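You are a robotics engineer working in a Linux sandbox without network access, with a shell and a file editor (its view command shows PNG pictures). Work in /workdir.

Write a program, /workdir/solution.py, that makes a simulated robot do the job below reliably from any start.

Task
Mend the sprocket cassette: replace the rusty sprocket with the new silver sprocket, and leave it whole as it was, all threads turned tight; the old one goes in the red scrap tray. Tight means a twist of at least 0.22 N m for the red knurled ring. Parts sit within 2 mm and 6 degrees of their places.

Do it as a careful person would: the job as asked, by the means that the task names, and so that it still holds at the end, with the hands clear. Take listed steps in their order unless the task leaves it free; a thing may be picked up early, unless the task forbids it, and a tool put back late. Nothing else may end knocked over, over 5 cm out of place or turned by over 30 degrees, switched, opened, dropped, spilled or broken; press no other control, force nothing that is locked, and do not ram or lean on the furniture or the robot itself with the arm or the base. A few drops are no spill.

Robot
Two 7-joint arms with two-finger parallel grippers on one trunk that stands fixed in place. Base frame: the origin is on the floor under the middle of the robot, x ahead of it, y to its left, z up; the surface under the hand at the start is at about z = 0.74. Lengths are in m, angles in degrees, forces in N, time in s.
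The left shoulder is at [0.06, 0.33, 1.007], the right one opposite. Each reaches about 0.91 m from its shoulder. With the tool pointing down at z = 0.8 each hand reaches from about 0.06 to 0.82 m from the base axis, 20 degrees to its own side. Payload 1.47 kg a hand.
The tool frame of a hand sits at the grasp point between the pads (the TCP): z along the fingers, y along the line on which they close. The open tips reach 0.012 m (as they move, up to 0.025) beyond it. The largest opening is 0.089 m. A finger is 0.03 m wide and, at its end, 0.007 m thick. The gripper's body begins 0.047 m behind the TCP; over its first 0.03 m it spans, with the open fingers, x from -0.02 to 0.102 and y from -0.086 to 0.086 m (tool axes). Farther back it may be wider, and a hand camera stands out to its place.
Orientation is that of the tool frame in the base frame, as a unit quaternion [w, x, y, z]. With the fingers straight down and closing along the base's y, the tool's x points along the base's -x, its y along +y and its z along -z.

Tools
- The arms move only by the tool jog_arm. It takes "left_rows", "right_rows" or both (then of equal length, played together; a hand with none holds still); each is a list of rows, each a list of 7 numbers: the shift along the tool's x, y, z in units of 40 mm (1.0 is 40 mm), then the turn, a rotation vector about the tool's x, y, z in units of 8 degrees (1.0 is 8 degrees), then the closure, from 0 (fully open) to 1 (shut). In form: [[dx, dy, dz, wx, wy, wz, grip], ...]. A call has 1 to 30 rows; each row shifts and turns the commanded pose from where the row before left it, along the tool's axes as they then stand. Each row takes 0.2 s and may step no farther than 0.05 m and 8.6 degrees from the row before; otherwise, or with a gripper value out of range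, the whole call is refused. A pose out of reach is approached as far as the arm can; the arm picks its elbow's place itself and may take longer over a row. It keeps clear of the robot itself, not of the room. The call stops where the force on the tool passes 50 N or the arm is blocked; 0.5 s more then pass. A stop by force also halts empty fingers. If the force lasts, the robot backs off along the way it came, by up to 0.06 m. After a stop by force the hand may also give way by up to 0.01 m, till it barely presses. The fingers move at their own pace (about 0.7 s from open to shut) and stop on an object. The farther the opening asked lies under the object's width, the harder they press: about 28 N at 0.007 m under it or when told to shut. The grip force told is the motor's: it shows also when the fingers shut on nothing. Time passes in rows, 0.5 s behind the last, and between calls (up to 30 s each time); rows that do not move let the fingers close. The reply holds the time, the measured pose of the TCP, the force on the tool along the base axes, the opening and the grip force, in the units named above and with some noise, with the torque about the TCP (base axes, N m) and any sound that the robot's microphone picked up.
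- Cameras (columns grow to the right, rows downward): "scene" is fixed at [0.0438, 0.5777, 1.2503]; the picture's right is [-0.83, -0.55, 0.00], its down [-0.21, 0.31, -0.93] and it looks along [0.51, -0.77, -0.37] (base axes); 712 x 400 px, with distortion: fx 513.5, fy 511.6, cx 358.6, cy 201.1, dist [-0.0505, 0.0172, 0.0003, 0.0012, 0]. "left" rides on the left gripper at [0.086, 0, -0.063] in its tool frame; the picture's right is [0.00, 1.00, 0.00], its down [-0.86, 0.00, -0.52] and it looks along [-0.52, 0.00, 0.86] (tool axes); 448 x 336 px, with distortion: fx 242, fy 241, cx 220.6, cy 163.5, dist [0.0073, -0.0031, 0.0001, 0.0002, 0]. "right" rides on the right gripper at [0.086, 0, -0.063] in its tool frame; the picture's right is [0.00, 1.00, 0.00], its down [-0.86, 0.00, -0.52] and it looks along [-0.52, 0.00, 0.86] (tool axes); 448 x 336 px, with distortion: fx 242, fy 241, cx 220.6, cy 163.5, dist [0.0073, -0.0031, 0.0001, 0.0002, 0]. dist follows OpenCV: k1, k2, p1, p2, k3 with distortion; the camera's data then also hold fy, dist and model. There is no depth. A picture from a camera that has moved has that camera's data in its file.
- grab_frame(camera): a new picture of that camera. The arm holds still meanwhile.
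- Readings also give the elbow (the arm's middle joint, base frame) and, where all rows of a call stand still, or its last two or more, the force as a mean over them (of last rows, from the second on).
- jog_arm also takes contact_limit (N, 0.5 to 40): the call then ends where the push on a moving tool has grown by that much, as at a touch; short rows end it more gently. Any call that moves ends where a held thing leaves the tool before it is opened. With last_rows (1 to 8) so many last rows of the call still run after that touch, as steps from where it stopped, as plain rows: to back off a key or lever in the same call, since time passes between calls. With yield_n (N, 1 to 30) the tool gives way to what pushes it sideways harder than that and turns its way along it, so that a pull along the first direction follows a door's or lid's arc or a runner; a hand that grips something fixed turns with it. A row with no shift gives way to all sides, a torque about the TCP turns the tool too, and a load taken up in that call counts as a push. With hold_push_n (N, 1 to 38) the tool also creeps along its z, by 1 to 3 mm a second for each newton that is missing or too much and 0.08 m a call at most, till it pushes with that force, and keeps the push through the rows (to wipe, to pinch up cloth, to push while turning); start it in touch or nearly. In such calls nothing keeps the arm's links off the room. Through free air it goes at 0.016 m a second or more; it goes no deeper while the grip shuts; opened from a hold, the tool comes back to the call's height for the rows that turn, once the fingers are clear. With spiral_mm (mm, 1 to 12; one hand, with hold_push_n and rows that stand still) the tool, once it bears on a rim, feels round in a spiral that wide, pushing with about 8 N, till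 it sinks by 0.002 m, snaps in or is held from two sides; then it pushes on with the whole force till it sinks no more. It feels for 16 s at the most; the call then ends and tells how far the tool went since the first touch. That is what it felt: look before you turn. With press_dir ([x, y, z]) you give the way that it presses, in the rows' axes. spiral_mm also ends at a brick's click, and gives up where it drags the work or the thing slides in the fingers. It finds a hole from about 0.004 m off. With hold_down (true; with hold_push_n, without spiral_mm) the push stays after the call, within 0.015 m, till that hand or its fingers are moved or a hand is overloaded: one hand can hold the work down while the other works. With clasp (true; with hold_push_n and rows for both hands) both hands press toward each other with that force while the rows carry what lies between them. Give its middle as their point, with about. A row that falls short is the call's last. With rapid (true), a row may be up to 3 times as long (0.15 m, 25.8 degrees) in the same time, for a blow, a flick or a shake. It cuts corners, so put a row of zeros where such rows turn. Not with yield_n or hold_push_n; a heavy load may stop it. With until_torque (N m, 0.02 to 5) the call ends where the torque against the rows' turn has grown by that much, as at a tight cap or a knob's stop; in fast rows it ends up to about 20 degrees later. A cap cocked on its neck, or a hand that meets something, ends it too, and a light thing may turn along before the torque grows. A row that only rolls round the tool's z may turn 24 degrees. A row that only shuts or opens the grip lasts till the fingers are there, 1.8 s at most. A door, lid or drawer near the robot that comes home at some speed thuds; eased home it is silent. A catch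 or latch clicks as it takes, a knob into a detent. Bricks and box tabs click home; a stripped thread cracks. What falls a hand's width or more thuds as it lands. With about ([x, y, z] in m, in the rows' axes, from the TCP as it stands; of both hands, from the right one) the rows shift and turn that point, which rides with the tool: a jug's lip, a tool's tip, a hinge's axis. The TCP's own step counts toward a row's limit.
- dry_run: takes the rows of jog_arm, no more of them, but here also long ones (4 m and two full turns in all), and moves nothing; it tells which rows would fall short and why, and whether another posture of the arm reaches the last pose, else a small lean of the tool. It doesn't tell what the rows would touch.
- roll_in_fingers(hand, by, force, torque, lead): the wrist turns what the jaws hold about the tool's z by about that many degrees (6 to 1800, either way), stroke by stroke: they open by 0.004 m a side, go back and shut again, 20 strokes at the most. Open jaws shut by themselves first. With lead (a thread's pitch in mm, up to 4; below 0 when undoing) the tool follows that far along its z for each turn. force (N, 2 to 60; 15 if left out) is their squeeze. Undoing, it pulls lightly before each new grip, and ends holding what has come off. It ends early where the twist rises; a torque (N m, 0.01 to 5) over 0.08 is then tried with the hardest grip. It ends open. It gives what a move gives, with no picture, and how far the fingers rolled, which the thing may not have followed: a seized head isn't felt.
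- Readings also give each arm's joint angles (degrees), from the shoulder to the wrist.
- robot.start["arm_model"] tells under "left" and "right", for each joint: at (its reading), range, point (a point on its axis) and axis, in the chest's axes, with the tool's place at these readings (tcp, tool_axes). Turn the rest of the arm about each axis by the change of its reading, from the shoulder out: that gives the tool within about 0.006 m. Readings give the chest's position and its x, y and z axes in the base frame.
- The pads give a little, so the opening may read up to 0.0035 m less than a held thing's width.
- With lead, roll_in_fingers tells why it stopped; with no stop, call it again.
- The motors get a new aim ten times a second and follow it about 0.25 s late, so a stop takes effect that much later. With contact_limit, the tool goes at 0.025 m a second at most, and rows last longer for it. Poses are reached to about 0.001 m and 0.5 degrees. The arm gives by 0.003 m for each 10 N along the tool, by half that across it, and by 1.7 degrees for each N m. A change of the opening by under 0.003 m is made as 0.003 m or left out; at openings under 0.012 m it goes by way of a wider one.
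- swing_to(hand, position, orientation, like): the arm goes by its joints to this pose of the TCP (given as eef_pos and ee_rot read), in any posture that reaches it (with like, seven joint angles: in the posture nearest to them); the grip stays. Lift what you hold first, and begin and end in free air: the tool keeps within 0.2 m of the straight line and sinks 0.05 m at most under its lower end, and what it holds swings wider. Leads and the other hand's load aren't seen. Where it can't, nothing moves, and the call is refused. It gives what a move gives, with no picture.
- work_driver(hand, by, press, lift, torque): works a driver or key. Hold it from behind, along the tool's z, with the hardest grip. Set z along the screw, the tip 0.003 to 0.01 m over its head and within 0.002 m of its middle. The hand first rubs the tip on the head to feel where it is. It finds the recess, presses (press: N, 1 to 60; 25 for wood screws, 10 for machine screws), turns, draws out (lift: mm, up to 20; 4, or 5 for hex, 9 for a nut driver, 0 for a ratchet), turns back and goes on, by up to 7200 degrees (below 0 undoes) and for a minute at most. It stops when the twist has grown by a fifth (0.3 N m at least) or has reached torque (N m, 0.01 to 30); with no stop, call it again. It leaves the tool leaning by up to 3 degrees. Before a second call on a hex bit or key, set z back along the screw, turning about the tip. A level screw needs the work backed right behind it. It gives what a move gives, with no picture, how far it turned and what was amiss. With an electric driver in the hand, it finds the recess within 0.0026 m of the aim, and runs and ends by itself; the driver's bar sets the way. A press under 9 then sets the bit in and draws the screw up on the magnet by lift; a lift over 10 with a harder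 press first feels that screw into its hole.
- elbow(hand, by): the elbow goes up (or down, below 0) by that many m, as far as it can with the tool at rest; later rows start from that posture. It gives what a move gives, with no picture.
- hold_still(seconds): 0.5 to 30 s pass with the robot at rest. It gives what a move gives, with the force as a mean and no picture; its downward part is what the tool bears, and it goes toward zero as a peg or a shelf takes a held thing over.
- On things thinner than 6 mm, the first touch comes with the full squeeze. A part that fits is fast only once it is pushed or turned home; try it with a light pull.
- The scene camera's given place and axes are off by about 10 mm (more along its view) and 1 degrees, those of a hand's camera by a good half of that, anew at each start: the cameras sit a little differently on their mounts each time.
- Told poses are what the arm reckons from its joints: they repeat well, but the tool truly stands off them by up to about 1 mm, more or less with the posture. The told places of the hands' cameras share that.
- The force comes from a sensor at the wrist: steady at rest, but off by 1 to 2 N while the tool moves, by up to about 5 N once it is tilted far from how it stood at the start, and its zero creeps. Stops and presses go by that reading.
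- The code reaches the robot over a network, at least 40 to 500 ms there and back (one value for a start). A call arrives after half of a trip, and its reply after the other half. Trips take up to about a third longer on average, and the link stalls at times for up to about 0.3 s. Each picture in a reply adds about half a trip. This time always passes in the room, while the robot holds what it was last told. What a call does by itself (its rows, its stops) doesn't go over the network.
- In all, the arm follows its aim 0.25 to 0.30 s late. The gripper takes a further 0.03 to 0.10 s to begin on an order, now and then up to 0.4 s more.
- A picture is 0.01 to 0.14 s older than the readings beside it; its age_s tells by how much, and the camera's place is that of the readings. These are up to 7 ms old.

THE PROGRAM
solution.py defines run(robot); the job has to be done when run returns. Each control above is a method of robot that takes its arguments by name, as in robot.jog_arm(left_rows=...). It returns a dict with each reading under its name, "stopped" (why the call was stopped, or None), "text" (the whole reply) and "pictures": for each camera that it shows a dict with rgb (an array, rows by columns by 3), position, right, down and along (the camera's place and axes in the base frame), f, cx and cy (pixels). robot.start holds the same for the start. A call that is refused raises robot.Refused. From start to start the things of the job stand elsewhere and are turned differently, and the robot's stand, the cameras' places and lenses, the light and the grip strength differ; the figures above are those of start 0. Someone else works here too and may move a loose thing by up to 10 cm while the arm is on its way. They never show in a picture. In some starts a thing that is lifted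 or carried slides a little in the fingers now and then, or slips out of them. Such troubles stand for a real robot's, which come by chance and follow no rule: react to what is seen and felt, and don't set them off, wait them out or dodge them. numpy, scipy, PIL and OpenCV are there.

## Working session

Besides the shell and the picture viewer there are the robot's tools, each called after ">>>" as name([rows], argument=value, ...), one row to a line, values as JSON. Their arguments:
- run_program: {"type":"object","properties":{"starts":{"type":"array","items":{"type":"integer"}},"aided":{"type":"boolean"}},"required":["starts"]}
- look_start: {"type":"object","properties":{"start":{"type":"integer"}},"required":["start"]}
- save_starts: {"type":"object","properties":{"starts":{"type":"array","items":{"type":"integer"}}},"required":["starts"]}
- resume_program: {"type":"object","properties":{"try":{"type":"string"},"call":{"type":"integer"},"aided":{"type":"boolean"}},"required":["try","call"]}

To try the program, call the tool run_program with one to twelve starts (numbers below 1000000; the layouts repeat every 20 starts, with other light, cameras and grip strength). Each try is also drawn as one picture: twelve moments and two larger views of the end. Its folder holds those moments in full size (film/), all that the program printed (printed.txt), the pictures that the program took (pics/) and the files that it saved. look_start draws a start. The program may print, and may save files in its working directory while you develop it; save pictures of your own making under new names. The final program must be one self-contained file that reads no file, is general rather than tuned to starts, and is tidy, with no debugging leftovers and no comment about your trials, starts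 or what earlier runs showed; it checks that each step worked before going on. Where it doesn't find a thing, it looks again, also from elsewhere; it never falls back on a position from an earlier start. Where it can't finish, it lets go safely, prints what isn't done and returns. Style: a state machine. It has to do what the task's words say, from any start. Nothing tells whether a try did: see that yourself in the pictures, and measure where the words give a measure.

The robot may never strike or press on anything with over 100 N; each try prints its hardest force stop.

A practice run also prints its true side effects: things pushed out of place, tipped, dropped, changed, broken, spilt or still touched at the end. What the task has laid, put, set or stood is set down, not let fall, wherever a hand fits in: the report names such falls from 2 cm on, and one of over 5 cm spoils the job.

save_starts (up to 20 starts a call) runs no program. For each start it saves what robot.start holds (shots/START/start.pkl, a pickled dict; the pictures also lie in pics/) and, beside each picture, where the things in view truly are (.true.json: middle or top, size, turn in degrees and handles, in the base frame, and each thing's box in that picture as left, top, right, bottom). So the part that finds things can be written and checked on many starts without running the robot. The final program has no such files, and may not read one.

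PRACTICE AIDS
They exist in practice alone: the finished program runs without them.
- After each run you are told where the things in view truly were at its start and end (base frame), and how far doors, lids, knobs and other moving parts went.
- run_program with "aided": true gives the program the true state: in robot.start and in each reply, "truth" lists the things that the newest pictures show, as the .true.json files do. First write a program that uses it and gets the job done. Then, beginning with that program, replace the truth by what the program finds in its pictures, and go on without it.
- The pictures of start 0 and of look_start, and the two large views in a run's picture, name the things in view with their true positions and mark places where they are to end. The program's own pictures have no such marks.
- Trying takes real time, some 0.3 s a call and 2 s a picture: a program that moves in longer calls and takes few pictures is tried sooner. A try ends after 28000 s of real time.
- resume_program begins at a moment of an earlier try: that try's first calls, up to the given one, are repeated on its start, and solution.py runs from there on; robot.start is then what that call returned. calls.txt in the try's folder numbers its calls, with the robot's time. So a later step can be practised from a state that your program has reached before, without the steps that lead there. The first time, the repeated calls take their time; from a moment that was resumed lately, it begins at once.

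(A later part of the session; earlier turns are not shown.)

```bash
cd /workdir; sed -n 480,867p dev/p5_job.py
```

```text
        arm = self.main
        self.draw_up(part, self.top + HUB_RIM + part.height)
        yaw, slack = arm.yaw, arm.torque[2]
        for angle in (6, -6, 7, -7):
            arm.twist(yaw + angle - arm.yaw, stride=3.2)
            stiff = abs(arm.torque[2] - slack) > 0.08
            log("   twisted", stiff, arm.yaw - yaw, "lift", (arm.held().place[2] - self.top - part.seat) * 1000, arm.torque[2] - slack)  #DBG
            if not stiff:
                break
        arm.twist(yaw - arm.yaw, stride=4)
        return stiff

    def lift_off(self, part):
        self.draw_up(part, max(self.main.held().place[2], self.top + HUB_RIM) + 0.008)
        self.stack.remove(part)
        self.main.rise(self.high)

    def seat_yaw(self, part):
        """The turn that fits the splines and is nearest to how the part sat before."""
        yaw = self.hub_yaw()
        return yaw if part.home_yaw is None else part.home_yaw + wrap(yaw - part.home_yaw, 360 / SPLINES)

    def fitting_yaw(self, nudge=0.0):
        """The hand's yaw at which the held part fits the splines, if the wrist allows just as it sat before."""
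        arm, part = self.main, self.main.load
        if part is self.ring:
            return arm.in_range(self.hub, arm.yaw)
        same = arm.yaw + wrap(self.seat_yaw(part) + nudge - arm.held().yaw)
        skips = sorted(range(-12, 13), key=lambda k: (k % SPLINES != 0, abs(k)))
        return next(yaw for yaw in same + np.array(skips) * 360 / SPLINES if abs(yaw - arm.easy_yaw(self.hub)) < 160)

    def lower(self, part, top):
        """Bring the held part down till its top is at that height. Tells whether it got there."""
        arm = self.main

        def short():
            return arm.held().place[2] - top

        for _ in range(4):
            before = short()
            arm.feel(before + 0.004, limit=3.0)
            log("   lowered", part.name, "short", short() * 1000)  #DBG
            if not 0.001 < short() < before - 0.001:
                break
        if short() > 0.001:
            arm.press()
            log("   pressed", short() * 1000)  #DBG
        if short() > 0.0018:
            arm.press(spiral_mm=4)
            log("   spiralled", short() * 1000, (arm.held().place[:2] - self.hub) * 1000)  #DBG
        return short() < 0.003 and apart(arm.held().place, self.hub) < 0.004

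    def fit(self):
        """Lower the held part onto the hub and let go of it."""
        arm, part = self.main, self.part
        rest = RING_FREE if part is self.ring else part.seat
        entry = RING_FREE if part is self.ring else HUB_RIM + part.height
        for nudge in (0.0, 0.0, 2.9, -2.9):
            self.travel(at(self.hub, self.high + 0.003), self.fitting_yaw())
            if not arm.inspect_load() and self.attempt(self.fit) < 4:
                print(f"the {part.name} has slid in the fingers")
                return self.lay_down
            yaw = self.fitting_yaw(nudge)
            place = at(self.hub, self.top + entry + 0.004) - tool_axes(yaw) @ arm.grasp.place
            arm.move(at(place, arm.aim[2]), yaw)
            arm.move(place, yaw, stride=0.01, settle=3)
            log("   aim error", (arm.place - place) * 1000, arm.yaw - yaw)  #DBG
            if self.lower(part, self.top + rest):
                self.stack.append(part)
                return self.check_seat
            arm.feel(-0.008, limit=15.0)
        print(f"the {part.name} does not go onto the hub")
        return self.lay_down

    def check_seat(self):
        """Feel and see that the part lies on its seat."""
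        arm, part = self.main, self.part
        rest = RING_FREE if part is self.ring else 0.0
        over = self.feel_top(part, rest)
        if abs(over - rest) > 0.0012:
            print(f"the {part.name} does not lie on its seat")
            self.grip_top(part, over)
            self.lift_off(part)
            return self.lay_down
        arm.rise(self.high)
        arm.open()
        place = at(self.hub, self.top + part.seat + rest)
        seen = part.find(arm.look(), place, 0.012, [place[2]], Sighting(place, turn_z(self.seat_yaw(part))), 2.0, 6.0)
        log("   seated", part.name, seen and ((seen.place - place) * 1000, seen.tilt, seen.quality))  #DBG
        if seen and seen.quality > 0.5 and (apart(seen.place, place) > 0.003 or seen.tilt > 6):
            print(f"the {part.name} lies askew on the hub")
            self.stack.remove(part)
            return self.note_loss
        return self.choose

    # ------------------------------------------------------------ at the table

    def note_loss(self):
        """The part is neither in the hand nor on its seat: it has to be looked for."""
        part, self.missed_at = self.part, at(self.arm.place, self.table + 0.01)
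        self.arm.open(min(self.arm.gap + 0.024, WIDE_OPEN))
        if part in self.stack and part is not self.ring:
            self.stack.remove(part)
        if part not in self.stack:
            self.fallen, part.seen, part.oriented = part, None, False
        self.arm.look()  #DBG
        self.robot.grab_frame(camera="scene")  #DBG
        return self.recover

    def leads(self, part):
        """Places where a part may lie: where it was missed, the hub, clear sightings, then its tint and faint ones."""
        yield self.missed_at
        if part is self.fallen:
            yield at(self.hub, self.top + HUB_RIM)
        views, faint = [], []
        for view in self.lookouts(self.missed_at):
            views.append(view)
            seen = self.find_loose(part, view, self.arm.place, 0.35, least=0.35)
            log("   from afar", seen and (seen.place, seen.tilt, seen.quality))  #DBG
            if seen and seen.quality > 0.65:
                yield seen.place
            elif seen:
                faint.append(seen)
        faint = [seen.place for seen in sorted(faint, key=lambda seen: -seen.quality)]
        patches = part.patches(views, Grid(self.hub - [0.15, 0], 0.35, 0.002), self.table + 0.02)
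        for pair in itertools.zip_longest(patches, faint):
            yield from (place for place in pair if place is not None)

    def search(self, part):
        """Find a part that is not where it was. Each lead is looked at from all round."""
        arm, tried, widest = self.use(self.main), self.lying(), self.widest
        arm.open()
        for place in self.leads(part):
            if any(np.linalg.norm(place - other) < 0.025 for other in tried) or not self.in_reach(place):
                continue
            tried.append(place)
            stand, views = arm.nearest((np.clip(place[0], 0.34, self.hub[0] + 0.05), place[1], self.high + 0.01)), []
            yaws = np.linspace(*arm.yaw_range(stand), 4)
            self.travel(stand, min(yaws[[0, 3]], key=lambda yaw: abs(yaw - arm.yaw)))
            for yaw in sorted(yaws, key=lambda yaw: abs(yaw - arm.yaw)):
                arm.twist(yaw - arm.yaw)
                arm.move(stand, yaw)
                views.append(arm.look())
                if place[2] < widest[2]:
                    views[-1].hide(np.vstack([circle(self.largest.radius) + widest, at(self.hub, self.top + 0.008)]))
            seen = part.find_leaning(views, place)
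            log("   lead", place, seen and (seen.place, seen.tilt, seen.quality))  #DBG
            if seen and self.in_reach(seen.place) and all(apart(seen.place, other) > 0.01 for other in self.lying()):
                return seen.levelled()
        self.visits["fetch", part] += 3     # a whole search in vain counts as several tries
        raise Trouble(f"the {part.name} is not in sight")

    def arm_for(self, part):
        """The arm to pick a part up with: the one that can take it to its goal, if that reaches it."""
        arm = self.main if part is not self.rusty or self.reaches(self.main, self.tray[0]) else self.other(self.main)
        return self.use(arm if self.reaches(arm, part.seen.place) else self.other(arm))

    def unhandy(self, yaw):
        """Speaks against a grip from which the wrist cannot give a sprocket its turn."""
        arm, part = self.arm, self.part
        if arm is not self.main or not part.oriented or part in (self.ring, self.rusty):
            return 0
        return 8 * (abs(wrap(yaw + self.seat_yaw(part) - part.seen.yaw - arm.easy_yaw(self.hub))) > 145)

    def floor_under(self, part, top):
        """The height of what a level part lies on, given its top: the tray's floor, the board or the table."""
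        if tray_margin(self.tray, top) > 0.015:
            return self.table + TRAY_FLOOR
        return self.top + BOARD if top[2] > self.top + BOARD + part.plate - 0.001 else self.table

    def crowding(self, view, part):
        """Gives, for a finger at a bearing from the part, the share of its ground that something else takes."""
        place, patch = part.seen.place, Grid(part.seen.place, 0.065, 0.003)
        view.hide(part.body(place))
        bare, seen, _ = bare_table(view, patch, self.table, self.arm.wood)
        taken = seen & ~bare & (place[2] < self.table + part.height + 0.008)
        if tray_margin(self.tray, place) > 0.015 and redness(view.plan(patch, self.table)[0])[seen].mean() > 0.3:
            taken = tray_margin(self.tray, patch.points(0.0)) < 0.006
        points = patch.points(0.0)[taken] - at(place, 0.0)

        def share(way):
            out, across, _ = (points @ turn_z(way)).T
            return np.sum((abs(across) < 0.02) & (0 < out) & (out < part.radius + 0.025)) * patch.cell ** 2 / 0.002

        return share

    def fetch(self):
        """Go to a loose part and have a close look at it."""
        part, fresh = self.part, self.part.seen is None
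        self.arm.open()
        if fresh:
            part.seen, part.oriented = self.search(part), False
        arm, level = self.arm_for(part), not (fresh and part.seen.tilt)
        arm.open()
        if level and not arm.calibrated:
            self.measure_camera(part)
        self.travel(self.over(part.seen.place), self.best_yaw(part.seen.place, self.unhandy))
        view = arm.look()
        seen = level and self.find_loose(part, view, part.seen.place, 0.015)
        if seen:
            part.seen = part.orient(view, seen, part.seen.yaw if part.oriented else None).levelled()
            part.oriented = True
        elif not fresh:
            self.missed_at, part.seen = part.seen.place, None
            raise Trouble(f"the {part.name} is not where it was")
        return self.pick_up(part, view)

    def pick_up(self, part, view):
        """Grip the part that this view shows and lift it. One that is not held square is laid down first."""
        arm, seen, normal = self.arm, part.seen, part.seen.axes[:, 2]
        hold, yaw, lean = self.best_grip(part, self.crowding(view, part))
        axes, awkward = tool_axes(yaw, lean), seen.tilt or lean.any() or hold.aside
        place = hold.place(seen, axes)
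        log("   seen", part.name, seen.place * 1000, seen.yaw, seen.tilt, seen.quality, "yaw", arm.yaw, yaw, "lean", lean, "room", self.clearance(place, axes), hold)  #DBG
        self.bad_ways += hold.ways(yaw)
        self.missed_at, part.flipped = seen.place, False
        if awkward:
            part.seen = None        # if this fails, it may have shifted
        if awkward or abs(yaw - arm.yaw) > 25:
            self.travel(self.back(place, axes), yaw)
            arm.move(self.back(place, axes), yaw, lean=lean)
        if hold.aside:
            arm.open(hold.width + 0.012)
            arm.move(place + 0.012 * normal, stride=0.005)
        else:
            top = arm.touch(part, seen.place, yaw, normal=normal)
            if not -0.003 < top - seen.place[2] < 0.0045:
                raise Trouble(f"the {part.name} is not where it was seen")
            lowest = at(seen.place, min(top, seen.place[2]))
            if not seen.tilt and part.lies_flipped(lowest[2] - self.floor_under(part, lowest)):
                part.flipped, hold = True, part.upturned
                top = min(top, seen.place[2] + 0.001)       # the fingertips may have felt the collar
            hold = hold._replace(bite=min(hold.bite, top - self.table - 0.0008), more=min(0.0002 * seen.tilt, 0.005))
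            seen = seen.at_height(top, view.eye)
        arm.take(part, seen, hold)
        part.seen, self.fallen, self.bad_ways = None, None, []
        self.withdraw()
        if not part.flipped:
            arm.inspect_load()
        return self.lay_down if awkward and part is not self.rusty else self.choose

    def turn_over(self):
        """Hand a part that is upside down to the other arm, which grips it from its other side."""
        giver, taker, part = self.arm, self.other(self.arm), self.part
        giver.rise(self.top + SWING)
        giver.swing_to(np.array(HAND_OVER), tool_axes(-90 * giver.sign, (-90 * giver.sign, 0)))
        held = giver.held()
        top = Sighting(held.place - part.plate * held.axes[:, 2], held.axes @ turn_about([180, 0, 0]))
        axes = giver.axes @ turn_about([180, 0, 0]) @ turn_z(100 * giver.sign)
        try:
            taker.open(part.width + 0.012)
            taker.swing_to(top.place - 0.09 * axes[:, 2], axes)
            taker.move(top.place - (fingertips(part.width) + 0.004) * axes[:, 2], stride=0.02)
            taker.take(part, top, part.rim)
            self.arm = taker
            giver.open(giver.gap + 0.012)
        except Trouble as trouble:
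            print(trouble)
        holder, empty = self.arm, self.other(self.arm)
        part.flipped = holder is giver
        empty.move(empty.aim - 0.08 * empty.axes[:, 2], stride=0.02)
        self.stow(empty)
        holder.swing(holder.place, holder.in_range(holder.place, 0.0), self.top + SWING)
        return self.lay_down if part.flipped else self.choose

    def measure_camera(self, part):
        """Calibrate the helping arm's camera on a loose part."""
        arm, sightings, place = self.arm, [], part.seen.place
        low, high = arm.yaw_range(place)
        yaws = np.linspace(max(low, -120), min(high, 120), 3)[::arm.sign]
        for back, z, yaw in [(0.06, 0.2, yaws[0])] + [(0, 0.14, yaw) for yaw in yaws] + [(0.05, 0.16, yaws[2])]:
            self.travel(arm.nearest(place + [-back, 0, z]), yaw)
            view = arm.look()
            seen = part.find_roughly(view, place, place[2])
            sightings += [(view, part, place[2], seen)] if seen else []
        part.seen = None
        arm.mount, axis, true = calibrate(sightings)
        arm.calibrated, part.seen = True, Sighting(at(axis, place[2]), turn_z(true[0].yaw))
        part.oriented = False

    def put(self, floor):
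        """Set the held part down on a surface at that height, and draw the hand back."""
        arm, part, above = self.arm, self.arm.load, self.arm.place[2]
        droop = part.radius * math.sin(math.radians(arm.held().tilt))     # a tilted part meets it that much sooner

        def room():
            return min(arm.held().place[2] - part.height, arm.place[2] - fingertips(arm.gap)) - floor

        arm.move(arm.aim - [0, 0, room() - droop - 0.018], stride=0.02)
        arm.feel(0.028 if droop < 0.004 else 0.02)      # pushed on, it would be levered out of the fingers
        log("   put", part.name, "over floor", room() * 1000, arm.force)  #DBG
        if abs(room() - droop) > 0.007:
            arm.rise(above)
            raise Trouble(f"the {part.name} does not come down where it should")
        seen = arm.held()
        arm.open(arm.gap + 0.009)
        part.seen, part.oriented = Sighting(at(seen.place, floor + part.height), turn_z(seen.yaw)), True
        arm.move(part.seen.place + [0, 0, 0.07], stride=0.01)

    def lay_down(self):
        """Lay the held part on bare table, where the arm that needs it next can reach it."""
        arm, part = self.arm, self.part
        arms = self.arms if part is self.rusty or arm is not self.main else [arm]
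        if not self.free_spots(arms):
            self.bare[:] = False
            for view in self.lookouts():
                self.map_table(view)
                if self.free_spots(arms):
                    break
            else:
                raise Trouble("there is no room on the table")
        spot = self.free_spots(arms)[0]
        self.travel(at(spot, self.table + 0.125), self.best_yaw(at(spot, self.table)))
        arm.inspect_load()
        patch = Grid(spot, 0.045, 0.003)
        bare, seen, _ = bare_table(arm.look(past_load=True), patch, self.table, arm.wood)
        log("   spot", spot, "seen", seen.mean(), "not bare", (seen & ~bare).mean())  #DBG
        self.bad_spots.append(spot)
        if (seen & ~bare & (patch.distance(spot) < 0.045)).mean() > 0.03:
            self.bare[:] = False
            raise Trouble("something lies on the chosen spot")
        self.put(self.table)
        self.bad_spots.pop()
        return self.choose

    def scrap(self):
        """Set the rusty sprocket down in the middle of the tray, and see that the tray's red lies all round it."""
        arm = self.arm
        for height in (0.2, 0.13):
            middle, way = self.tray
            yaw = self.best_yaw(at(middle, self.table), lambda yaw: 6 * math.cos(math.radians(yaw - way)) ** 2)
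            self.travel(at(middle, self.table + height), yaw)
            found = find_tray(arm.look(past_load=True), middle, self.table)
            log("   tray", found)  #DBG
            if found is None:
                found = next(filter(None, (find_tray(v, self.hub, self.table) for v in self.lookouts())), None)
            if found is None:
                raise Trouble("the scrap tray is not in sight")
            if found[0] > 0.6 or apart(found[1], middle) > 0.025:
                self.tray = found[1:]
            if apart(self.tray[0], middle) > 0.02:
                raise Trouble("the scrap tray is not where it was")
        arm.move(at(self.tray[0] + arm.place[:2] - arm.held().place[:2], arm.place[2]))
        self.put(self.table + TRAY_FLOOR)
        view, place = arm.look(), self.rusty.seen.place
        (face, ground), _ = view.sample(view.project(np.stack([circle(0.022), circle(0.039, -0.005)]) + place))
        paler = np.median(face[:, 1] / (face[:, 0] + 1)) / np.median(ground[:, 1] / (ground[:, 0] + 1))
        log("   scrapped", paler, (redness(ground) > 0.4).mean())  #DBG
        self.scrapped = paler > 1.15 and (redness(ground) > 0.4).mean() > 0.7
        if not self.scrapped:
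            raise Trouble("the rusty sprocket is not seen in the tray")
        return self.choose

    # ------------------------------------------------------------ the end

    def finish(self):
        self.arm.open()
        self.stow(self.main)
        print("The cassette is mended and the rusty sprocket lies in the scrap tray.")
        return None

    def give_up(self):
        """Set down what is held, take the hand away and tell what is left to do."""
        arm = self.arm or self.arms[0]
        if arm.load and arm.load not in self.stack:
            self.part = arm.load
            if not self.manages(self.lay_down) and arm.load:
                self.manages(self.put, self.table)
        self.manages(arm.open)
        self.manages(self.stow, arm)
        left = ["the rusty sprocket is not in the scrap tray"] * (not self.scrapped)
        left += [f"the {part.name} is not on the hub" for part in self.goal if part not in self.stack]
        left += ["the ring is not tightened"] * (not self.tight)
        print("Not done: " + "; ".join(left or ["the hand is not clear"]) + ".")
        return None

    def manages(self, step, *arguments):
        """Do a step of the retreat. Tells whether it worked."""
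        try:
            step(*arguments)
        except (Trouble, self.robot.Refused) as trouble:
            print(trouble)
            return False
        return True


def run(robot):
    Repair(robot).run()
```

```bash
cd /workdir; cat dev/p2b_parts.py; cat dev/p3_find.py; cat dev/dbg.py; cat dev/x4.py dev/build.py
```

```text
# ---------------------------------------------------------------- the parts

class Hold(NamedTuple):
    """A way to grip a part."""
    width: float            # the opening at which the pads meet it
    bite: float             # how far the fingertips go past its top
    more: float = 0.0       # how much farther they go where there is room
    aside: float = 0.0      # from its middle to the TCP: if so, one finger stands in the bore

    def place(self, seen, axes):
        """The TCP's place, for a hand with these axes."""
        normal = seen.axes[:, 2]
        return seen.place + self.aside * axes[:, 1] - self.bite * normal - reach_to(axes, self.width, normal)

    def ways(self, yaw):
        """The bearings of the fingers that stand outside the rim."""
        return [yaw + 90 * side for side in (1, -1) if side * self.aside >= 0]


class Part:
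    """A round plate with a collar under it. `seat` is the height of its top in the cassette."""

    def __init__(self, name, radius, seat, outline):
        self.name, self.radius, self.seat, self.outline = name, radius, seat, outline
        self.seen = None            # where it was last seen lying loose
        self.oriented = False       # whether that sighting tells its whole turn
        self.flipped = False        # whether it is upside down
        self.home_yaw = None        # how it was turned in the cassette

    def find(self, view, around, within, heights, guess=None, z_spread=2.0, tilt_spread=3.0):
        """The best sighting near `around` with its top at one of the heights, or None."""
        guesses = [guess] if guess else []
        grid = Grid(around, within + self.radius + 0.01, 0.001)
        for z in heights:
            score, yaw = self.match(view, grid, z)
            score[grid.distance(around) > within] = 0
            for _ in range(3 if within < 0.05 else 5):
                best = peak(score)
                if score[best] < 0.2:
                    break
                guesses.append(Sighting(at(grid.place(best), z), turn_z(yaw[best])))
                score[grid.distance(grid.place(best)) < (0.004 if within < 0.05 else 0.015)] = 0
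        found = None
        for guess in guesses:
            seen = fit_outline([view], self.outline, guess, z_spread, tilt_spread)
            seen.quality -= 0.06 * max(seen.tilt / tilt_spread - 1, 0)
            if seen.quality > (found.quality if found else 0.35) and self.coloured(view, seen):
                found = seen
                if found.quality > 0.7:
                    break
        return found

    def find_roughly(self, view, around, z):
        """The same through a camera that has not been measured yet."""
        return self.find(view, around, 0.04, z + np.array([0, 9, -9, 18, -18, 27]) / 1000, z_spread=20.0)

    def patches(self, views, grid, z):
        """The likeliest places where the pictures, laid over each other, show a patch of the part's tint and size."""
        tinted, count = 0.0, 0.0
        for view in views:
            rgb, seen = view.plan(grid, z)
            off = np.linalg.norm((rgb + 20) / (rgb.sum(-1, keepdims=True) + 60) - TINTS[self.colour], axis=-1)
            tinted, count = tinted + seen * np.exp(-(off / self.tint_spread) ** 2), count + seen
        tinted /= np.maximum(count, 2)
        score = grid.mean(tinted, 0.0, self.radius) - 2.5 * grid.mean(tinted, 1.3 * self.radius, 1.8 * self.radius)
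        for _ in range(5):
            place = grid.place(peak(score))
            log("   patch", place, score.max())  #DBG
            score[grid.distance(place) < 0.04] = -np.inf
            yield at(place, z)

    def leaning(self, view, around):
        """The likeliest sightings near `around` that one picture allows, with any tilt that shows the part's face."""
        grid, guesses = Grid((0, 0), self.radius + 0.022, 0.001), []
        for lean in (turn_z(60 * k / max(n, 1)) @ [12.0 * n, 0, 0] for n in range(8) for k in range(max(6 * n, 1))):
            tipped = view.within(around, turn_about(lean))
            if tipped.eye[2] > 0.5 * np.linalg.norm(tipped.eye):
                score, yaw = self.match(tipped, grid, 0.0)
                best = peak(score * (grid.distance((0, 0)) < 0.02))
                guess = Sighting(at(grid.place(best), 0.0), turn_z(yaw[best]), score[best])
                guesses.append(guess.carried(around, turn_about(lean)))
        guesses.sort(key=lambda guess: -guess.quality)
        return [fit_outline([view], self.outline, guess, 10.0, 12.0) for guess in guesses[:5]]

    def find_leaning(self, views, around):
        """The sighting near `around`, with any tilt, that pictures from several sides bear out; or None."""
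        def borne_out(seen):
            facing = (view for view in views if (view.eye - seen.place) @ seen.axes[:, 2] > 0.03)
            return [view for view in facing if self.coloured(view, seen)]

        guesses = [seen for view in views for seen in self.leaning(view, around) if seen.quality > 0.4]
        fits = [fit_outline(views, self.outline, guess, 10.0, 12.0) for guess in guesses]
        log("   leaning", [(seen.quality, seen.tilt, len(borne_out(seen))) for seen in sorted(fits, key=lambda seen: -seen.quality)[:6]])  #DBG
        fits = [seen for seen in fits if seen.quality > 0.55 and len(borne_out(seen)) > 1]
        return max(fits, key=lambda seen: seen.quality, default=None)

    def body(self, place):
        """Corners of the room that the part takes, with a margin."""
        return np.vstack([circle(self.radius + 0.006, z) for z in (0.002, -self.height - 0.004)]) + place

    def lies_flipped(self, top):
        """Judged by the plate's top over the floor: upside down, it does not rest on the collar."""
        return top < self.plate + 0.4 * (self.height - self.plate)

    def coloured(self, view, seen):
        return colour_name(self.outline.colour(view, seen.place, seen.axes)) == self.colour


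def colour_name(rgb):
    r, g, b = rgb / (rgb.sum() + 30)
    if r - b < 0.085:
        return "grey"
    return "red" if r - g > 0.21 else "gold" if g - b > r - g + 0.03 else "brown"


class Ring(Part):
    colour, tint_spread = "red", 0.08
    height, plate = 0.0124, 0.008
    width = 0.0394
    rim = upturned = Hold(width, 0.008)
    walls = ()
    touch_gap = 0.026                   # the opening at which its top is felt

    def __init__(self):
        super().__init__("red ring", 0.0199, 0.0, RedDrum(0.0199, 0.0075))

    def match(self, view, grid, z):
        """For each cell: how much the red round it has the ring's shape, and a turn of no meaning."""
        rgb, seen = view.plan(grid, z - 0.003)
        red = redness(rgb) * seen
        score = grid.mean(red, 0.013, 0.0195) - grid.mean(red, 0.0215, 0.028) - 0.2 * grid.mean(red, 0.0, 0.008)
        return score, np.zeros_like(score)

    def orient(self, view, seen, expected=None):
        return seen

    def grip_yaw(self, own_yaw, near):
        return near


class Sprocket(Part):
    tint_spread = 0.03
    height, plate = 0.005, 0.002
    touch_gap = 0.042

    def __init__(self, name, colour, teeth, radius, seat, tooth=NEW_TOOTH):
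        super().__init__(name, radius, seat, toothed(teeth, radius, tooth))
        self.colour, self.teeth, self.width = colour, teeth, 2 * radius - 0.0004
        self.rim = Hold(self.width, 0.004)
        self.upturned = Hold(0.0392, 0.0002)    # on the collar: the plate lies too low for the fingers
        self.walls = [Hold(radius - 0.0085, 0.002, 0.004, side * (radius + 0.0085) / 2) for side in (1, -1)]

    def match(self, view, grid, z):
        """For each cell: how much the band round it looks like the teeth, and how they are turned."""
        rgb, seen = view.plan(grid, z - 0.0007)
        seen = seen.astype(np.float32)
        rgb = tones(rgb, 7.0 if self.colour == "brown" else 1.5) * seen[..., None]
        r, angle = grid.polar(self.radius)
        inner, outer = self.radius - 0.0048, self.radius - 0.0008
        band = (r >= inner) & (r <= outer)
        wave = band * np.exp(1j * self.teeth * angle) / band.sum()

        def ripple(image):
            return correlate(image, wave.real) + 1j * correlate(image, wave.imag)

        share = grid.mean(seen, inner, outer)
        cover = np.maximum(share, 0.01)[..., None]
        mean = grid.mean(rgb, inner, outer) / cover
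        spread = np.sum(grid.mean(rgb * rgb, inner, outer) / cover - mean * mean, -1)
        solid = (self.radius - 0.0078, self.radius - 0.0058)
        own = grid.mean(rgb, *solid) / np.maximum(grid.mean(seen, *solid), 0.01)[..., None] - mean
        own /= np.linalg.norm(own, axis=-1, keepdims=True) + 1e-3
        swing = np.sum((ripple(rgb) - mean * ripple(seen)[..., None]) / cover * own, -1)
        score = math.sqrt(2) * np.abs(swing) / np.sqrt(np.maximum(spread, 0) + 30) * ramp(share, 0.3, 0.7)
        return score, (np.degrees(np.angle(swing)) + 180) / self.teeth

    def under(self, view, seen):
        """The sighting of this sprocket in the cassette, given that of the ring; None if it is not there."""
        guesses = [Sighting(seen.place + [0, 0, self.seat], turn_z(k * 90 / self.teeth)) for k in range(4)]
        best = max((fit_outline([view], self.outline, guess, 5.0, 3.0) for guess in guesses), key=lambda s: s.quality)
        return best if best.quality > 0.35 else None

    def orient(self, view, seen, expected=None):
        """Turn the sighting on by whole teeth till its x axis runs through a notch of the bore.

        The teeth tell the turn finely but only up to their pitch; the notches tell which tooth it is.
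        """
        def colours(*radii):
            points = np.stack([circle(r, count=360) for r in radii])
            return view.sample(view.project(points @ seen.axes.T + seen.place))[0]

        hollow = np.linalg.norm(colours(0.0168, 0.0172, 0.0176) - colours(0.0192), axis=2).mean(0)
        usual = cv2.GaussianBlur(np.tile(hollow, 3)[None], (0, 0), 25)[0, 360:720]
        notches = np.mean((hollow - usual) / (usual + 8) * np.exp(1j * SPLINES * np.radians(np.arange(360))))
        turns = np.arange(self.teeth) * 360 / self.teeth
        cost = (wrap(turns - np.degrees(np.angle(notches)) / SPLINES, 360 / SPLINES) * abs(notches) / 0.2) ** 2
        if expected is not None:
            cost += np.minimum((wrap(seen.yaw + turns - expected) / 5) ** 2, 4)
        log("   notch", self.name, abs(notches), wrap(turns[np.argmin(cost)] - np.degrees(np.angle(notches)) / SPLINES, 40), "yaw", wrap(seen.yaw + turns[np.argmin(cost)]), "expected", expected)  #DBG
        return Sighting(seen.place, seen.axes @ turn_z(turns[np.argmin(cost)]), seen.quality)

    def grip_yaw(self, own_yaw, near):
        """The hand's yaw close to `near` at which the pads lie flat on the rim, so that it cannot tip."""
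        return near + wrap(own_yaw - near, 360 / FLATS)


def calibrate(sightings):
    """Find how the camera truly sits on the hand, from views of level parts that lie on one upright axis.

    `sightings` lists (view, part, true height of its top, where the camera as told saw it).
    Returns the mount, the axis' place, and the sightings as the true camera gives them.
    """
    if len({id(view) for view, *_ in sightings}) < 4:
        raise Trouble("too few pictures show the part")
    guess = np.mean([seen.place[:2] for *_, seen in sightings], axis=0)

    def corrected(x):
        for view, _, _, seen in sightings:
            view.set_mount(x[:6])
            yield seen.within(view.told_eye, view.told_axes.T).carried(view.eye, view.axes.T)

    def misses(x):
        return np.array([np.r_[(true.place - at(guess + x[6:] / 1000, z)) / 0.0004,
                               true.axes[:2, 2] * (part.radius / 0.05) ** 2 / 0.005]
                         for (_, part, z, _), true in zip(sightings, corrected(x))])

    x = np.zeros(8)
    for loss in ("linear", "soft_l1"):
        x = least_squares(lambda y: np.r_[misses(y).ravel(), y[:6] / MOUNT_SPREAD], x, loss=loss).x
    log("   calibrated", x, len(sightings), np.abs(misses(x)).max(1).round(1))  #DBG
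    if np.median(np.abs(misses(x)).max(1)) > 3:
        raise Trouble("the pictures do not agree with each other")
    return x[:6], guess + x[6:] / 1000, list(corrected(x))

# ---------------------------------------------------------------- the table and the tray

def bare_table(view, grid, z, wood=None):
    """Which cells show nothing but the table's wood, which are in sight at all, and the wood's tone."""
    rgb, seen = view.plan(grid, z)
    rgb = cv2.GaussianBlur(rgb, (0, 0), 0.004 / grid.cell) + 4
    r, g, b = np.moveaxis(np.log(np.maximum(rgb, 1)), -1, 0)
    tone = np.stack([r - g, r - 2 * g + b, (r + g + b) / 3], -1)
    brown = seen & (r - g > 0.12) & (r - g < 0.45) & (g - b > 0.12)
    if wood is None:
        wood = np.median(tone[brown], axis=0) if brown.any() else np.zeros(3)
    off = tone - wood
    return seen & (np.abs(off[..., :2]).max(-1) < 0.055) & (np.abs(off[..., 2]) < 0.5), seen, wood


def find_tray(view, around, table):
    """Lay the tray's shape on the largest red patch. Gives the share of it in sight, its middle and its way."""
    grid = Grid(around, 0.35, 0.002)
    plans = [view.plan(grid, z) for z in (table + 0.003, table + TRAY_RIM)]
    red = np.all([seen & (redness(rgb) > 0.4) for rgb, seen in plans], axis=0)
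    other = np.any([seen & (redness(rgb) <= 0.4) for rgb, seen in plans], axis=0)
    red = cv2.morphologyEx(red.astype(np.uint8), cv2.MORPH_OPEN, np.ones((5, 5), np.uint8))
    patches = cv2.findContours(red, cv2.RETR_EXTERNAL, cv2.CHAIN_APPROX_NONE)[0]
    patch = max(patches, key=cv2.contourArea, default=None)
    if patch is None or cv2.contourArea(patch) * grid.cell ** 2 < 0.3 * TRAY_SIZE[0] * TRAY_SIZE[1]:
        return None
    middle, _, angle = cv2.minAreaRect(patch[:, 0, ::-1].astype(np.float32))
    off = grid.distance(grid.place((0, 0)) + np.array(middle) * grid.cell)
    fits = []
    for way in (angle, angle + 90):
        shape = tray_margin((np.zeros(2), way), Grid((0, 0), 0.1, grid.cell).points(0.0)) > 0
        share, against = (correlate(image, shape / shape.sum()) for image in (red, other))
        score = share - against - off
        fits.append((score.max(), share[peak(score)], grid.place(peak(score)), way))
    return max(fits, key=lambda fit: fit[0])[1:]


def tray_margin(tray, points):
    """How far inside the tray's rim the points lie."""
    middle, way = tray
    along = np.abs((points[..., :2] - middle) @ turn_z(way)[:2, :2])
    return np.min(np.array(TRAY_SIZE) / 2 - along, axis=-1)

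import pickle, base64
TRUTH = {}
CLOCK = [0.0]
CALLS = [0]
LAST = ['']
RESUME = None
def _fmt(x):
    if isinstance(x, (float, np.floating)): return f"{x:.4f}".rstrip("0") if abs(x) < 1 else f"{x:.2f}"
    if isinstance(x, (list, tuple, np.ndarray)): return "[" + " ".join(_fmt(y) for y in x) + "]"
    return str(x)
def _write(*a):
    with open("log.txt", "a") as f: f.write(f"{CLOCK[0]:6.1f} " + " ".join(_fmt(x) for x in a) + "\n")
def log(*a): _write(*a)
def log_call(arm, reply, n='', limits=None):
    skip = ('left_eef','left_ee_','right_eef','right_ee_','chest','left_elbow','right_elbow','time_s','left_ft','right_ft','left_torque','right_torque','left_finger','right_finger','left_joint a','right_joint a','left_mean','right_mean')
    t = [l for l in reply['text'].split('\n') if not l.startswith(skip) and 'joints allow' not in l and 'changed by as much' not in l]
    _write("      .", arm.side[0], f"#{CALLS[0]}", LAST[0], arm.place * 1000, arm.yaw, "off", ((arm.place - arm.aim) * 1000).round(1), "J", np.round(reply[arm.side + "_joint angles"]).astype(int), "F", arm.force, "T", arm.torque, "gap", arm.gap * 1000, arm.squeeze, "STOP" if reply["stopped"] else "", " | ".join(t)[:300])
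    if any(w in reply['text'] for w in ('thud', 'crack', 'sound', 'left the')): _write("HEARD", " | ".join(t)[:300])
def log_truth(reply):
    out = []
    for x in reply.get("truth") or []:
        if not any(w in x["name"] for w in ("sprocket", "knurled", "red scrap")): continue
        old = TRUTH.get(x["name"]); TRUTH[x["name"]] = x
        if "centre" in x and (old is None or any(old.get(k) != x.get(k) for k in ("centre", "yaw", "tilt"))):
            out.append(f"{x['name']} {x['centre']} y{x.get('yaw')} t{x.get('tilt')}")
    _write("      PIC", CALLS[0], "; ".join(out))
_print = print
def print(*a):
    _write("PRINT", *a); _print(f"{CLOCK[0]:.0f}s", *a)
_PARTS = ("ring", "black", "gold", "rusty", "silver")
def _pack(job, x):
    if isinstance(x, Part): return ("@part", next(n for n in _PARTS if getattr(job, n) is x))
    if isinstance(x, Arm): return ("@arm", job.arms.index(x))
    if isinstance(x, Sighting): return ("@seen", x.place, x.axes, x.quality)
    if isinstance(x, Grid): return ("@grid", x.x, x.y, x.cell)
    if isinstance(x, list): return [_pack(job, y) for y in x]
    return x
def _unpack(job, x):
    if isinstance(x, list): return [_unpack(job, y) for y in x]
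    if isinstance(x, tuple) and isinstance(x[0], str):
        if x[0] == "@part": return getattr(job, x[1])
        if x[0] == "@arm": return job.arms[x[1]]
        if x[0] == "@seen": return Sighting(*x[1:])
        if x[0] == "@grid":
            g = Grid((0, 0), 0.01, 0.01); g.x, g.y, g.cell = x[1:]; return g
    return x
def _owners(job):
    yield "job", job, [k for k in vars(job) if k not in _PARTS + ("robot", "arms", "largest", "visits", "goal")]
    for n in _PARTS: yield n, getattr(job, n), [k for k in vars(getattr(job, n)) if k in ("seen", "oriented", "home_yaw", "flipped")]
    for a in job.arms: yield a.side, a, ["opening", "mount", "calibrated", "wood", "load", "grasp", "depth", "aim", "aim_axes"]
def log_state(job, state):
    if state.__name__ in ("choose", "recover"): return
    log("STATE", state.__name__, job.part.name if job.part else "", f"#{CALLS[0]}")
    data = {n: {k: _pack(job, getattr(o, k)) for k in keys} for n, o, keys in _owners(job)}
    data["calls"], data["state"] = CALLS[0], state.__name__
    pickle.dump(data, open(f"state_{CALLS[0]}.pkl", "wb"))
class _Counting:
    def __init__(self, robot): self._robot = robot
    def __getattr__(self, name):
        f = getattr(self._robot, name)
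        if name in ("start", "Refused"): return f
        def call(**k):
            CALLS[0] += 1; LAST[0] = len(k.get('left_rows') or k.get('right_rows')) if name == 'jog_arm' else name
            r = f(**k); CLOCK[0] = r.get("time_s", CLOCK[0]); return r
        return call
def make_job(robot):
    job = Repair(_Counting(robot)); job.first = "choose"
    if RESUME:
        import zlib
        data = pickle.loads(zlib.decompress(base64.b64decode(RESUME))); CALLS[0] = data["calls"]
        for n, o, _ in _owners(job):
            for k, v in data[n].items(): setattr(o, k, _unpack(job, v))
        if job.missed_at is None and job.arm: job.missed_at = at(job.arm.place, job.table + 0.01)
        job.first = data["state"]
    return job
def run(robot):
    job = make_job(robot)
    if job.first == "note_loss": job.note_loss()
    job.run()
import random
_move = Arm.move
DROPS = [0]
def _dropping(self, place, yaw=None, stride=0.04, settle=1, lean=None):
    far = apart(self.place, place) > 0.06
    up = not far and place[2] - self.place[2] > 0.02 and self.place[2] < 0.9
    if self.load and self.load not in JOB[0].stack and not self.lean.any() and (far and random.random() < 0.6 or up and random.random() < 0.12) and DROPS[0] < 10:
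        DROPS[0] += 1
        steps = self.steps(place, yaw, stride, lean)
        k = random.randrange(len(steps))
        steps = (steps + [STILL] * 2)[:k + 2]
        rows = [[*(np.array(s) / [0.04, 0.04, 0.04, 8, 8, 8]).tolist(), 1 - (self.opening + (0.025 if i >= k else 0)) / WIDE_OPEN] for i, s in enumerate(steps)][:30]
        name = self.load.name
        reply = self.robot.jog_arm(**{f"{self.side}_rows": rows}); self.opening += 0.025
        self.read(reply); self.aim, self.aim_axes = self.place, self.axes
        self.jog([STILL] * 5) if False else None
        log("DROP", name, self.place * 1000, "from hub", apart(self.place, JOB[0].hub) * 1000)
        JOB[0].visits.clear()
        raise Lost(f"the {name} slipped (test)")
    return _move(self, place, yaw, stride, settle, lean)
Arm.move = _dropping
JOB = []
def run(robot):
    job = make_job(robot); JOB.append(job); random.seed(float(robot.start["left_eef_pos"][0]) + float(robot.start["pictures"]["left"]["rgb"].mean()))
    job.run()
import sys,re,zlib,base64
parts=['head','p1_vision','p2_outline','p2b_parts','p3_find','p4_arm','p5_job']
src=''.join(open(f'/workdir/dev/{p}.py').read().rstrip('\n')+'\n\n' for p in parts).rstrip()+'\n'
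src=re.sub(r'\n{4,}','\n\n\n',src)
if 'final' in sys.argv: src=''.join(l for l in src.splitlines(True) if '#DBG' not in l)
else: src+=open('/workdir/dev/dbg.py').read()
for a in sys.argv[1:]:
    if a.startswith('resume='): src+='\nRESUME = %r\n'%base64.b64encode(zlib.compress(open(a[7:],'rb').read()))
    elif a.endswith('.py'): src+='\n'+open(a).read()
compile(src,'solution.py','exec'); open('/workdir/solution.py','w').write(src); print(len(src.splitlines()),'lines')
```

```bash
cd /workdir; cat /tmp/g.sh; cat /tmp/sub.py; cat dev/lg.sh dev/sum.sh dev/drops.py dev/m.py dev/t11.py; ls runs | tail -20; python3 dev/drops.py 053 130 | head -120
```

```text
g () 
{ 
    awk -v a=$2 -v b=$3 '$1>=a && $1<=b' runs/$1/log.txt | awk '/  seen /{print substr($0,1,200)} /touch /{t=$NF} / take \[/{k=$0; n=1; next} n==1{match($0,/F \[[^]]*\]/); f=substr($0,RSTART,RLENGTH); match($0,/gap [^ ]* [^ ]*/); print "      touch",t,substr(k,10),f,substr($0,RSTART,RLENGTH); n=0} /PRINT/{print substr($0,1,80)}'
}
def sub(p, pairs):
    p='/workdir/dev/'+p
    s=open(p).read()
    for a,b in pairs:
        assert s.count(a)==1,(p,a,s.count(a))
        s=s.replace(a,b)
    open(p,'w').write(s)
#!/bin/bash
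# lg.sh run from to [all]
if [ -n "$4" ]; then cat /workdir/runs/$1/log.txt; else grep -v '  \. [lr] ' /workdir/runs/$1/log.txt | grep -v ' notch \| raw z'; fi | awk -v a=$2 -v b=$3 '$1>=a && $1<=b' | cut -c1-${W:-230}
#!/bin/bash
# short digest of runs: sum.sh 014
for d in /workdir/runs/$1*; do echo "== $(basename $d) end $(tail -1 $d/log.txt | cut -c1-7) $(grep -m1 '  hub ' $d/log.txt | cut -c9-)"
grep -E 'PRINT|HEARD|NOT SEEN|pressed|spiralled' $d/log.txt | cut -c1-170 | head -${2:-14}
echo "   short: $(grep lowered $d/log.txt | awk '{printf "%s:%.1f ",$3,$NF}')"; done
import sys,glob,re
tot=ok=0
for d in sorted(glob.glob(f'/workdir/runs/{sys.argv[1]}_*')):
    L=open(d+'/log.txt').read().split('\n'); print('==',d.split('/')[-1],L[-2][:7],[l for l in L if '  hub ' in l][0][10:32] if any('  hub ' in l for l in L) else '')
    ks=[i for i,l in enumerate(L) if ' DROP ' in l]+[len(L)]
    for a,b in zip(ks,ks[1:]):
        S=L[a:b]; name=S[0].split()[2]
        tr=next((m.group(0) for l in S for m in [re.search(r'(?<='+name+r' )[a-z ]*\[[-\d., ]+\] y\S+ t\d+',l)] if m and 'PIC' in l),'?').replace('sprocket ','').replace('knurled ring ','')
        tr=re.sub(r' y\S+','',tr)
        ev=[]
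        for l in S[2:]:
            if ' take [' in l: ev.append('W' if not re.search(r' 0\.\] deep',l) else 'r')
            elif 'STATE turn_over' in l: ev.append('F')
            elif 'PRINT' in l and 'swing refused' not in l: ev.append('<'+' '.join(l.split('PRINT ')[1].replace('the ','').replace(' sprocket','').split()[:6])+'>')
        bad=any('Not done' in l for l in S); tot+=1; ok+=not bad
        out=[]
        for e in ev:
            if out and out[-1][0]==e: out[-1][1]+=1
            else: out.append([e,1])
        print(' ',S[0][:7],name,tr,''.join(e+(f'x{n}' if n>1 else '') for e,n in out)[:int(sys.argv[2]) if len(sys.argv)>2 else 200],'FAIL' if bad else '')
print(ok,'of',tot)
import sys,glob
from PIL import Image,ImageDraw
run=sys.argv[1]; names=sys.argv[2:]
fs=[f for n in names for f in sorted(glob.glob(f'/workdir/runs/{run}/pics/{int(n):03d}_*.png'))]
cols=3; rows=(len(fs)+cols-1)//cols
W=Image.new('RGB',(448*cols,336*rows))
for i,f in enumerate(fs):
    m=Image.open(f).convert('RGB').resize((448,336)); ImageDraw.Draw(m).text((3,3),f.split('/')[-1],fill='yellow'); W.paste(m,(448*(i%cols),336*(i//cols)))
W.save('/tmp/a.png')
import glob,json,pickle,re,time
from PIL import Image
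exec(open('/workdir/dev/t7.py').read())
def log(*a): pass
def views(run,nums,gap=0.0889):
    sts=sorted(glob.glob(f'/workdir/runs/{run}/state_*.pkl'),key=lambda f:int(f.split('_')[-1][:-4])); last=pickle.load(open(sts[-1],'rb')); out=[]
    for n in nums:
        f=glob.glob(f'/workdir/runs/{run}/pics/{n:03d}_*t.png')[0]; side='left' if 'left' in f else 'right'
        p=loadpic(f); a=Arm.__new__(Arm); a.place,a.axes=toolpose(p); a.gap=gap; a.mount=last[side]['mount']; a.calibrated=last[side]['calibrated']; a.load=None
        out.append(a.view(p))
    return out
PARTS=dict(silver=Sprocket("silver sprocket", "grey", 14, 0.0302, -0.018),black=Sprocket("black sprocket", "grey", 12, 0.0261, -0.008),gold=Sprocket("gold sprocket", "gold", 13, 0.0282, -0.013),rusty=Sprocket("rusty sprocket", "brown", 14, 0.0300, -0.018, WORN_TOOTH),ring=Ring())
047_start5
047_start7
047_start8
048_start8
049_start7
050_start3
051_start3
052_start3
053_start20
053_start21
053_start22
053_start23
053_start25
053_start26
053_start28
053_start29
053_start31
053_start33
053_start36
053_start38
== 053_start20 2068.3  hub [530.74 -70.66] to
   188.7  black [0.53, -0.07, 0.884] t0 r 
   247.4  black [0.332, -0.082, 0.742] t180 rFrx2<fingers did not get hold of>Wr 
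   537.9  rusty ? r<rusty slipped out of fingers>rx2 
   727.9  silver ? r 
   828.2  silver [0.408, 0.075, 0.746] t173 W 
   926.7  silver [0.421, 0.07, 0.745] t175 r 
  1031.8  silver [0.411, 0.076, 0.746] t174 W 
  1129.5  silver [0.433, 0.017, 0.742] t180 WrF<silver slipped out of fingers>r 
  1367.6  silver [0.341, 0.159, 0.742] t0 r 
  1418.3  silver [0.454, -0.091, 0.742] t180 r<fingers did not get hold of>rx2F<silver slipped out of fingers>Wr<fingers did not get hold of><silver is not where it was>r<silv FAIL
== 053_start21  378.8  hub [679.77 79.92] top
   156.2  red [0.522, 0.12, 0.746] t0 rx2 
   272.9  black [0.625, 0.089, 0.749] t166 <hand has no room to get><black is not where it was><hand has no room to get>x10<Not done: rusty is not in> FAIL
== 053_start22 1804.9  hub [580.38 81.27] top
   151.6  red [0.421, -0.111, 0.746] t180 rFr 
   278.3  red [0.341, -0.035, 0.746] t0 r 
   361.9  red ? rF 
   442.8  red [0.404, 0.007, 0.746] t0 r 
   524.3  red [0.402, 0.01, 0.746] t0 rx4 
   670.2  rusty [0.54, -0.102, 0.746] t0 Wr 
   855.3  silver [0.488, 0.174, 0.743] t2 r<fingers did not get hold of>W<fingers did not get hold of>W 
  1025.5  silver [0.477, 0.008, 0.749] t20 W<fingers did not get hold of>W<fingers did not get hold of>rx2 
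  1337.7  silver [0.428, -0.08, 0.742] t0 r 
  1378.8  silver [0.478, -0.029, 0.742] t0 rx2<gold has slid in fingers>rx3<ring is not tight yet><The cassette is mended and rusty> 
== 053_start23 1284.4  hub [479.65 -20.21] to
   150.0  red [0.384, -0.075, 0.746] t180 rx3<gold slipped out of fingers>rx2<rusty slipped out of fingers>r 
   403.7  rusty [0.362, -0.344, 0.762] t49 rx2<silver has slid in fingers> 
   543.4  silver [0.311, 0.047, 0.746] t11 W<fingers did not get hold of><silver is not in sight>x3<Not done: silver is not on> FAIL
== 053_start25 2687.2  hub [530.13 -70.45] to
   189.4  black [0.464, -0.007, 0.742] t0 r<fingers did not get hold of>r<fingers did not get hold of>r<fingers do not get round black>r<fingers did not get hold of>r<finge 
   870.6  gold [0.431, 0.052, 0.742] t180 rF<gold slipped out of fingers>rFrx5 
  1191.4  black [0.384, 0.001, 0.742] t0 r 
  1243.3  black [0.427, -0.021, 0.742] t0 r 
  1332.1  black [0.454, -0.01, 0.742] t0 r<fingers did not get hold of>r<fingers do not get round black>r<fingers do not get round black>W<black is not where it was>r<fing 
  1788.0  black ? rF 
  1873.1  black [0.404, 0.065, 0.742] t180 rFr<black is not where it was>x2rx2<red ring has slid in fingers> 
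  2137.1  red [0.432, -0.124, 0.746] t0 r 
  2207.9  red [0.433, -0.126, 0.746] t0 r 
  2247.9  red [0.468, -0.131, 0.746] t180 r<fingers did not get hold of>rx2Frx2<ring is not tight yet><The cassette is mended and rusty> 
== 053_start26  572.7  hub [530.21 -70.73] to
   136.9  red [0.448, -0.112, 0.746] t0 rx2 
   248.1  black [0.376, -0.029, 0.742] t0 rx2 
   321.0  gold [0.53, -0.07, 0.879] t0 r 
   370.9  gold [0.486, -0.119, 0.751] t161 <gold is not where it was>x2<hand has no room to get><gold is not where it was><hand has no room to get>x8<Not done: rusty is not  FAIL
== 053_start28 1331.7  hub [629.79 80.13] top
   178.6  black [0.45, 0.183, 0.742] t0 rx3 
   284.6  rusty [0.691, -0.226, 0.742] t180 r 
   389.8  rusty [0.688, -0.227, 0.742] t180 r 
   443.1  rusty [0.512, -0.039, 0.916] t180 rx3 
   577.5  gold ? rx2 
   709.3  black ? W<fingers do not get round black>W<fingers do not get round black>W<fingers do not get round black>W<fingers do not get round blac FAIL
== 053_start29  253.0  hub [580.17 80.58] top
   168.8  red [0.521, 0.074, 0.748] t10 <hand has no room to get>x12<Not done: rusty is not in> FAIL
== 053_start31 1465.3  hub [680.63 -20.08] to
   167.3  red [0.624, 0.011, 0.752] t163 r<fingers do not get round red>r 
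   331.5  red [0.463, 0.021, 0.746] t0 rx2 
   418.4  black [0.656, -0.156, 0.742] t0 W 
   517.8  black [0.618, -0.259, 0.742] t0 rx3 
   641.1  rusty [0.534, -0.083, 0.746] t0 Wr 
   808.6  silver [0.511, 0.034, 0.748] t17 W<fingers did not get hold of>W<fingers do not get round silver>W 
  1036.7  silver [0.053, -0.083, 0.166] t63 <silver is not in sight>x3<Not done: silver is not on> FAIL
== 053_start33  344.5  hub [579.61 -19.87] to
   161.0  red [0.49, -0.015, 0.749] t12 r 
   260.7  red ? <hand has no room to get>x12<Not done: rusty is not in> FAIL
== 053_start36 1647.0  hub [679.87 79.67] top
   154.8  red [0.625, 0.007, 0.751] t164 rx2 
   272.2  black ? W<fingers do not get round black>W<fingers do not get round black>W<fingers do not get round black>W<fingers do not get round blac 
   734.7  gold ? r 
   829.2  gold ? rx2 
   948.7  rusty ? rx2 
  1180.3  silver ? <silver is not in sight>x3<Not done: silver is not on> FAIL
== 053_start38  706.0  hub [630.36 81.00] top
   154.3  red [0.703, -0.632, 0.76] t90 <red ring is not in sight>x2<red ring is not where it><red ring is not in sight><Not done: rusty is not in> FAIL
52 of 62
```

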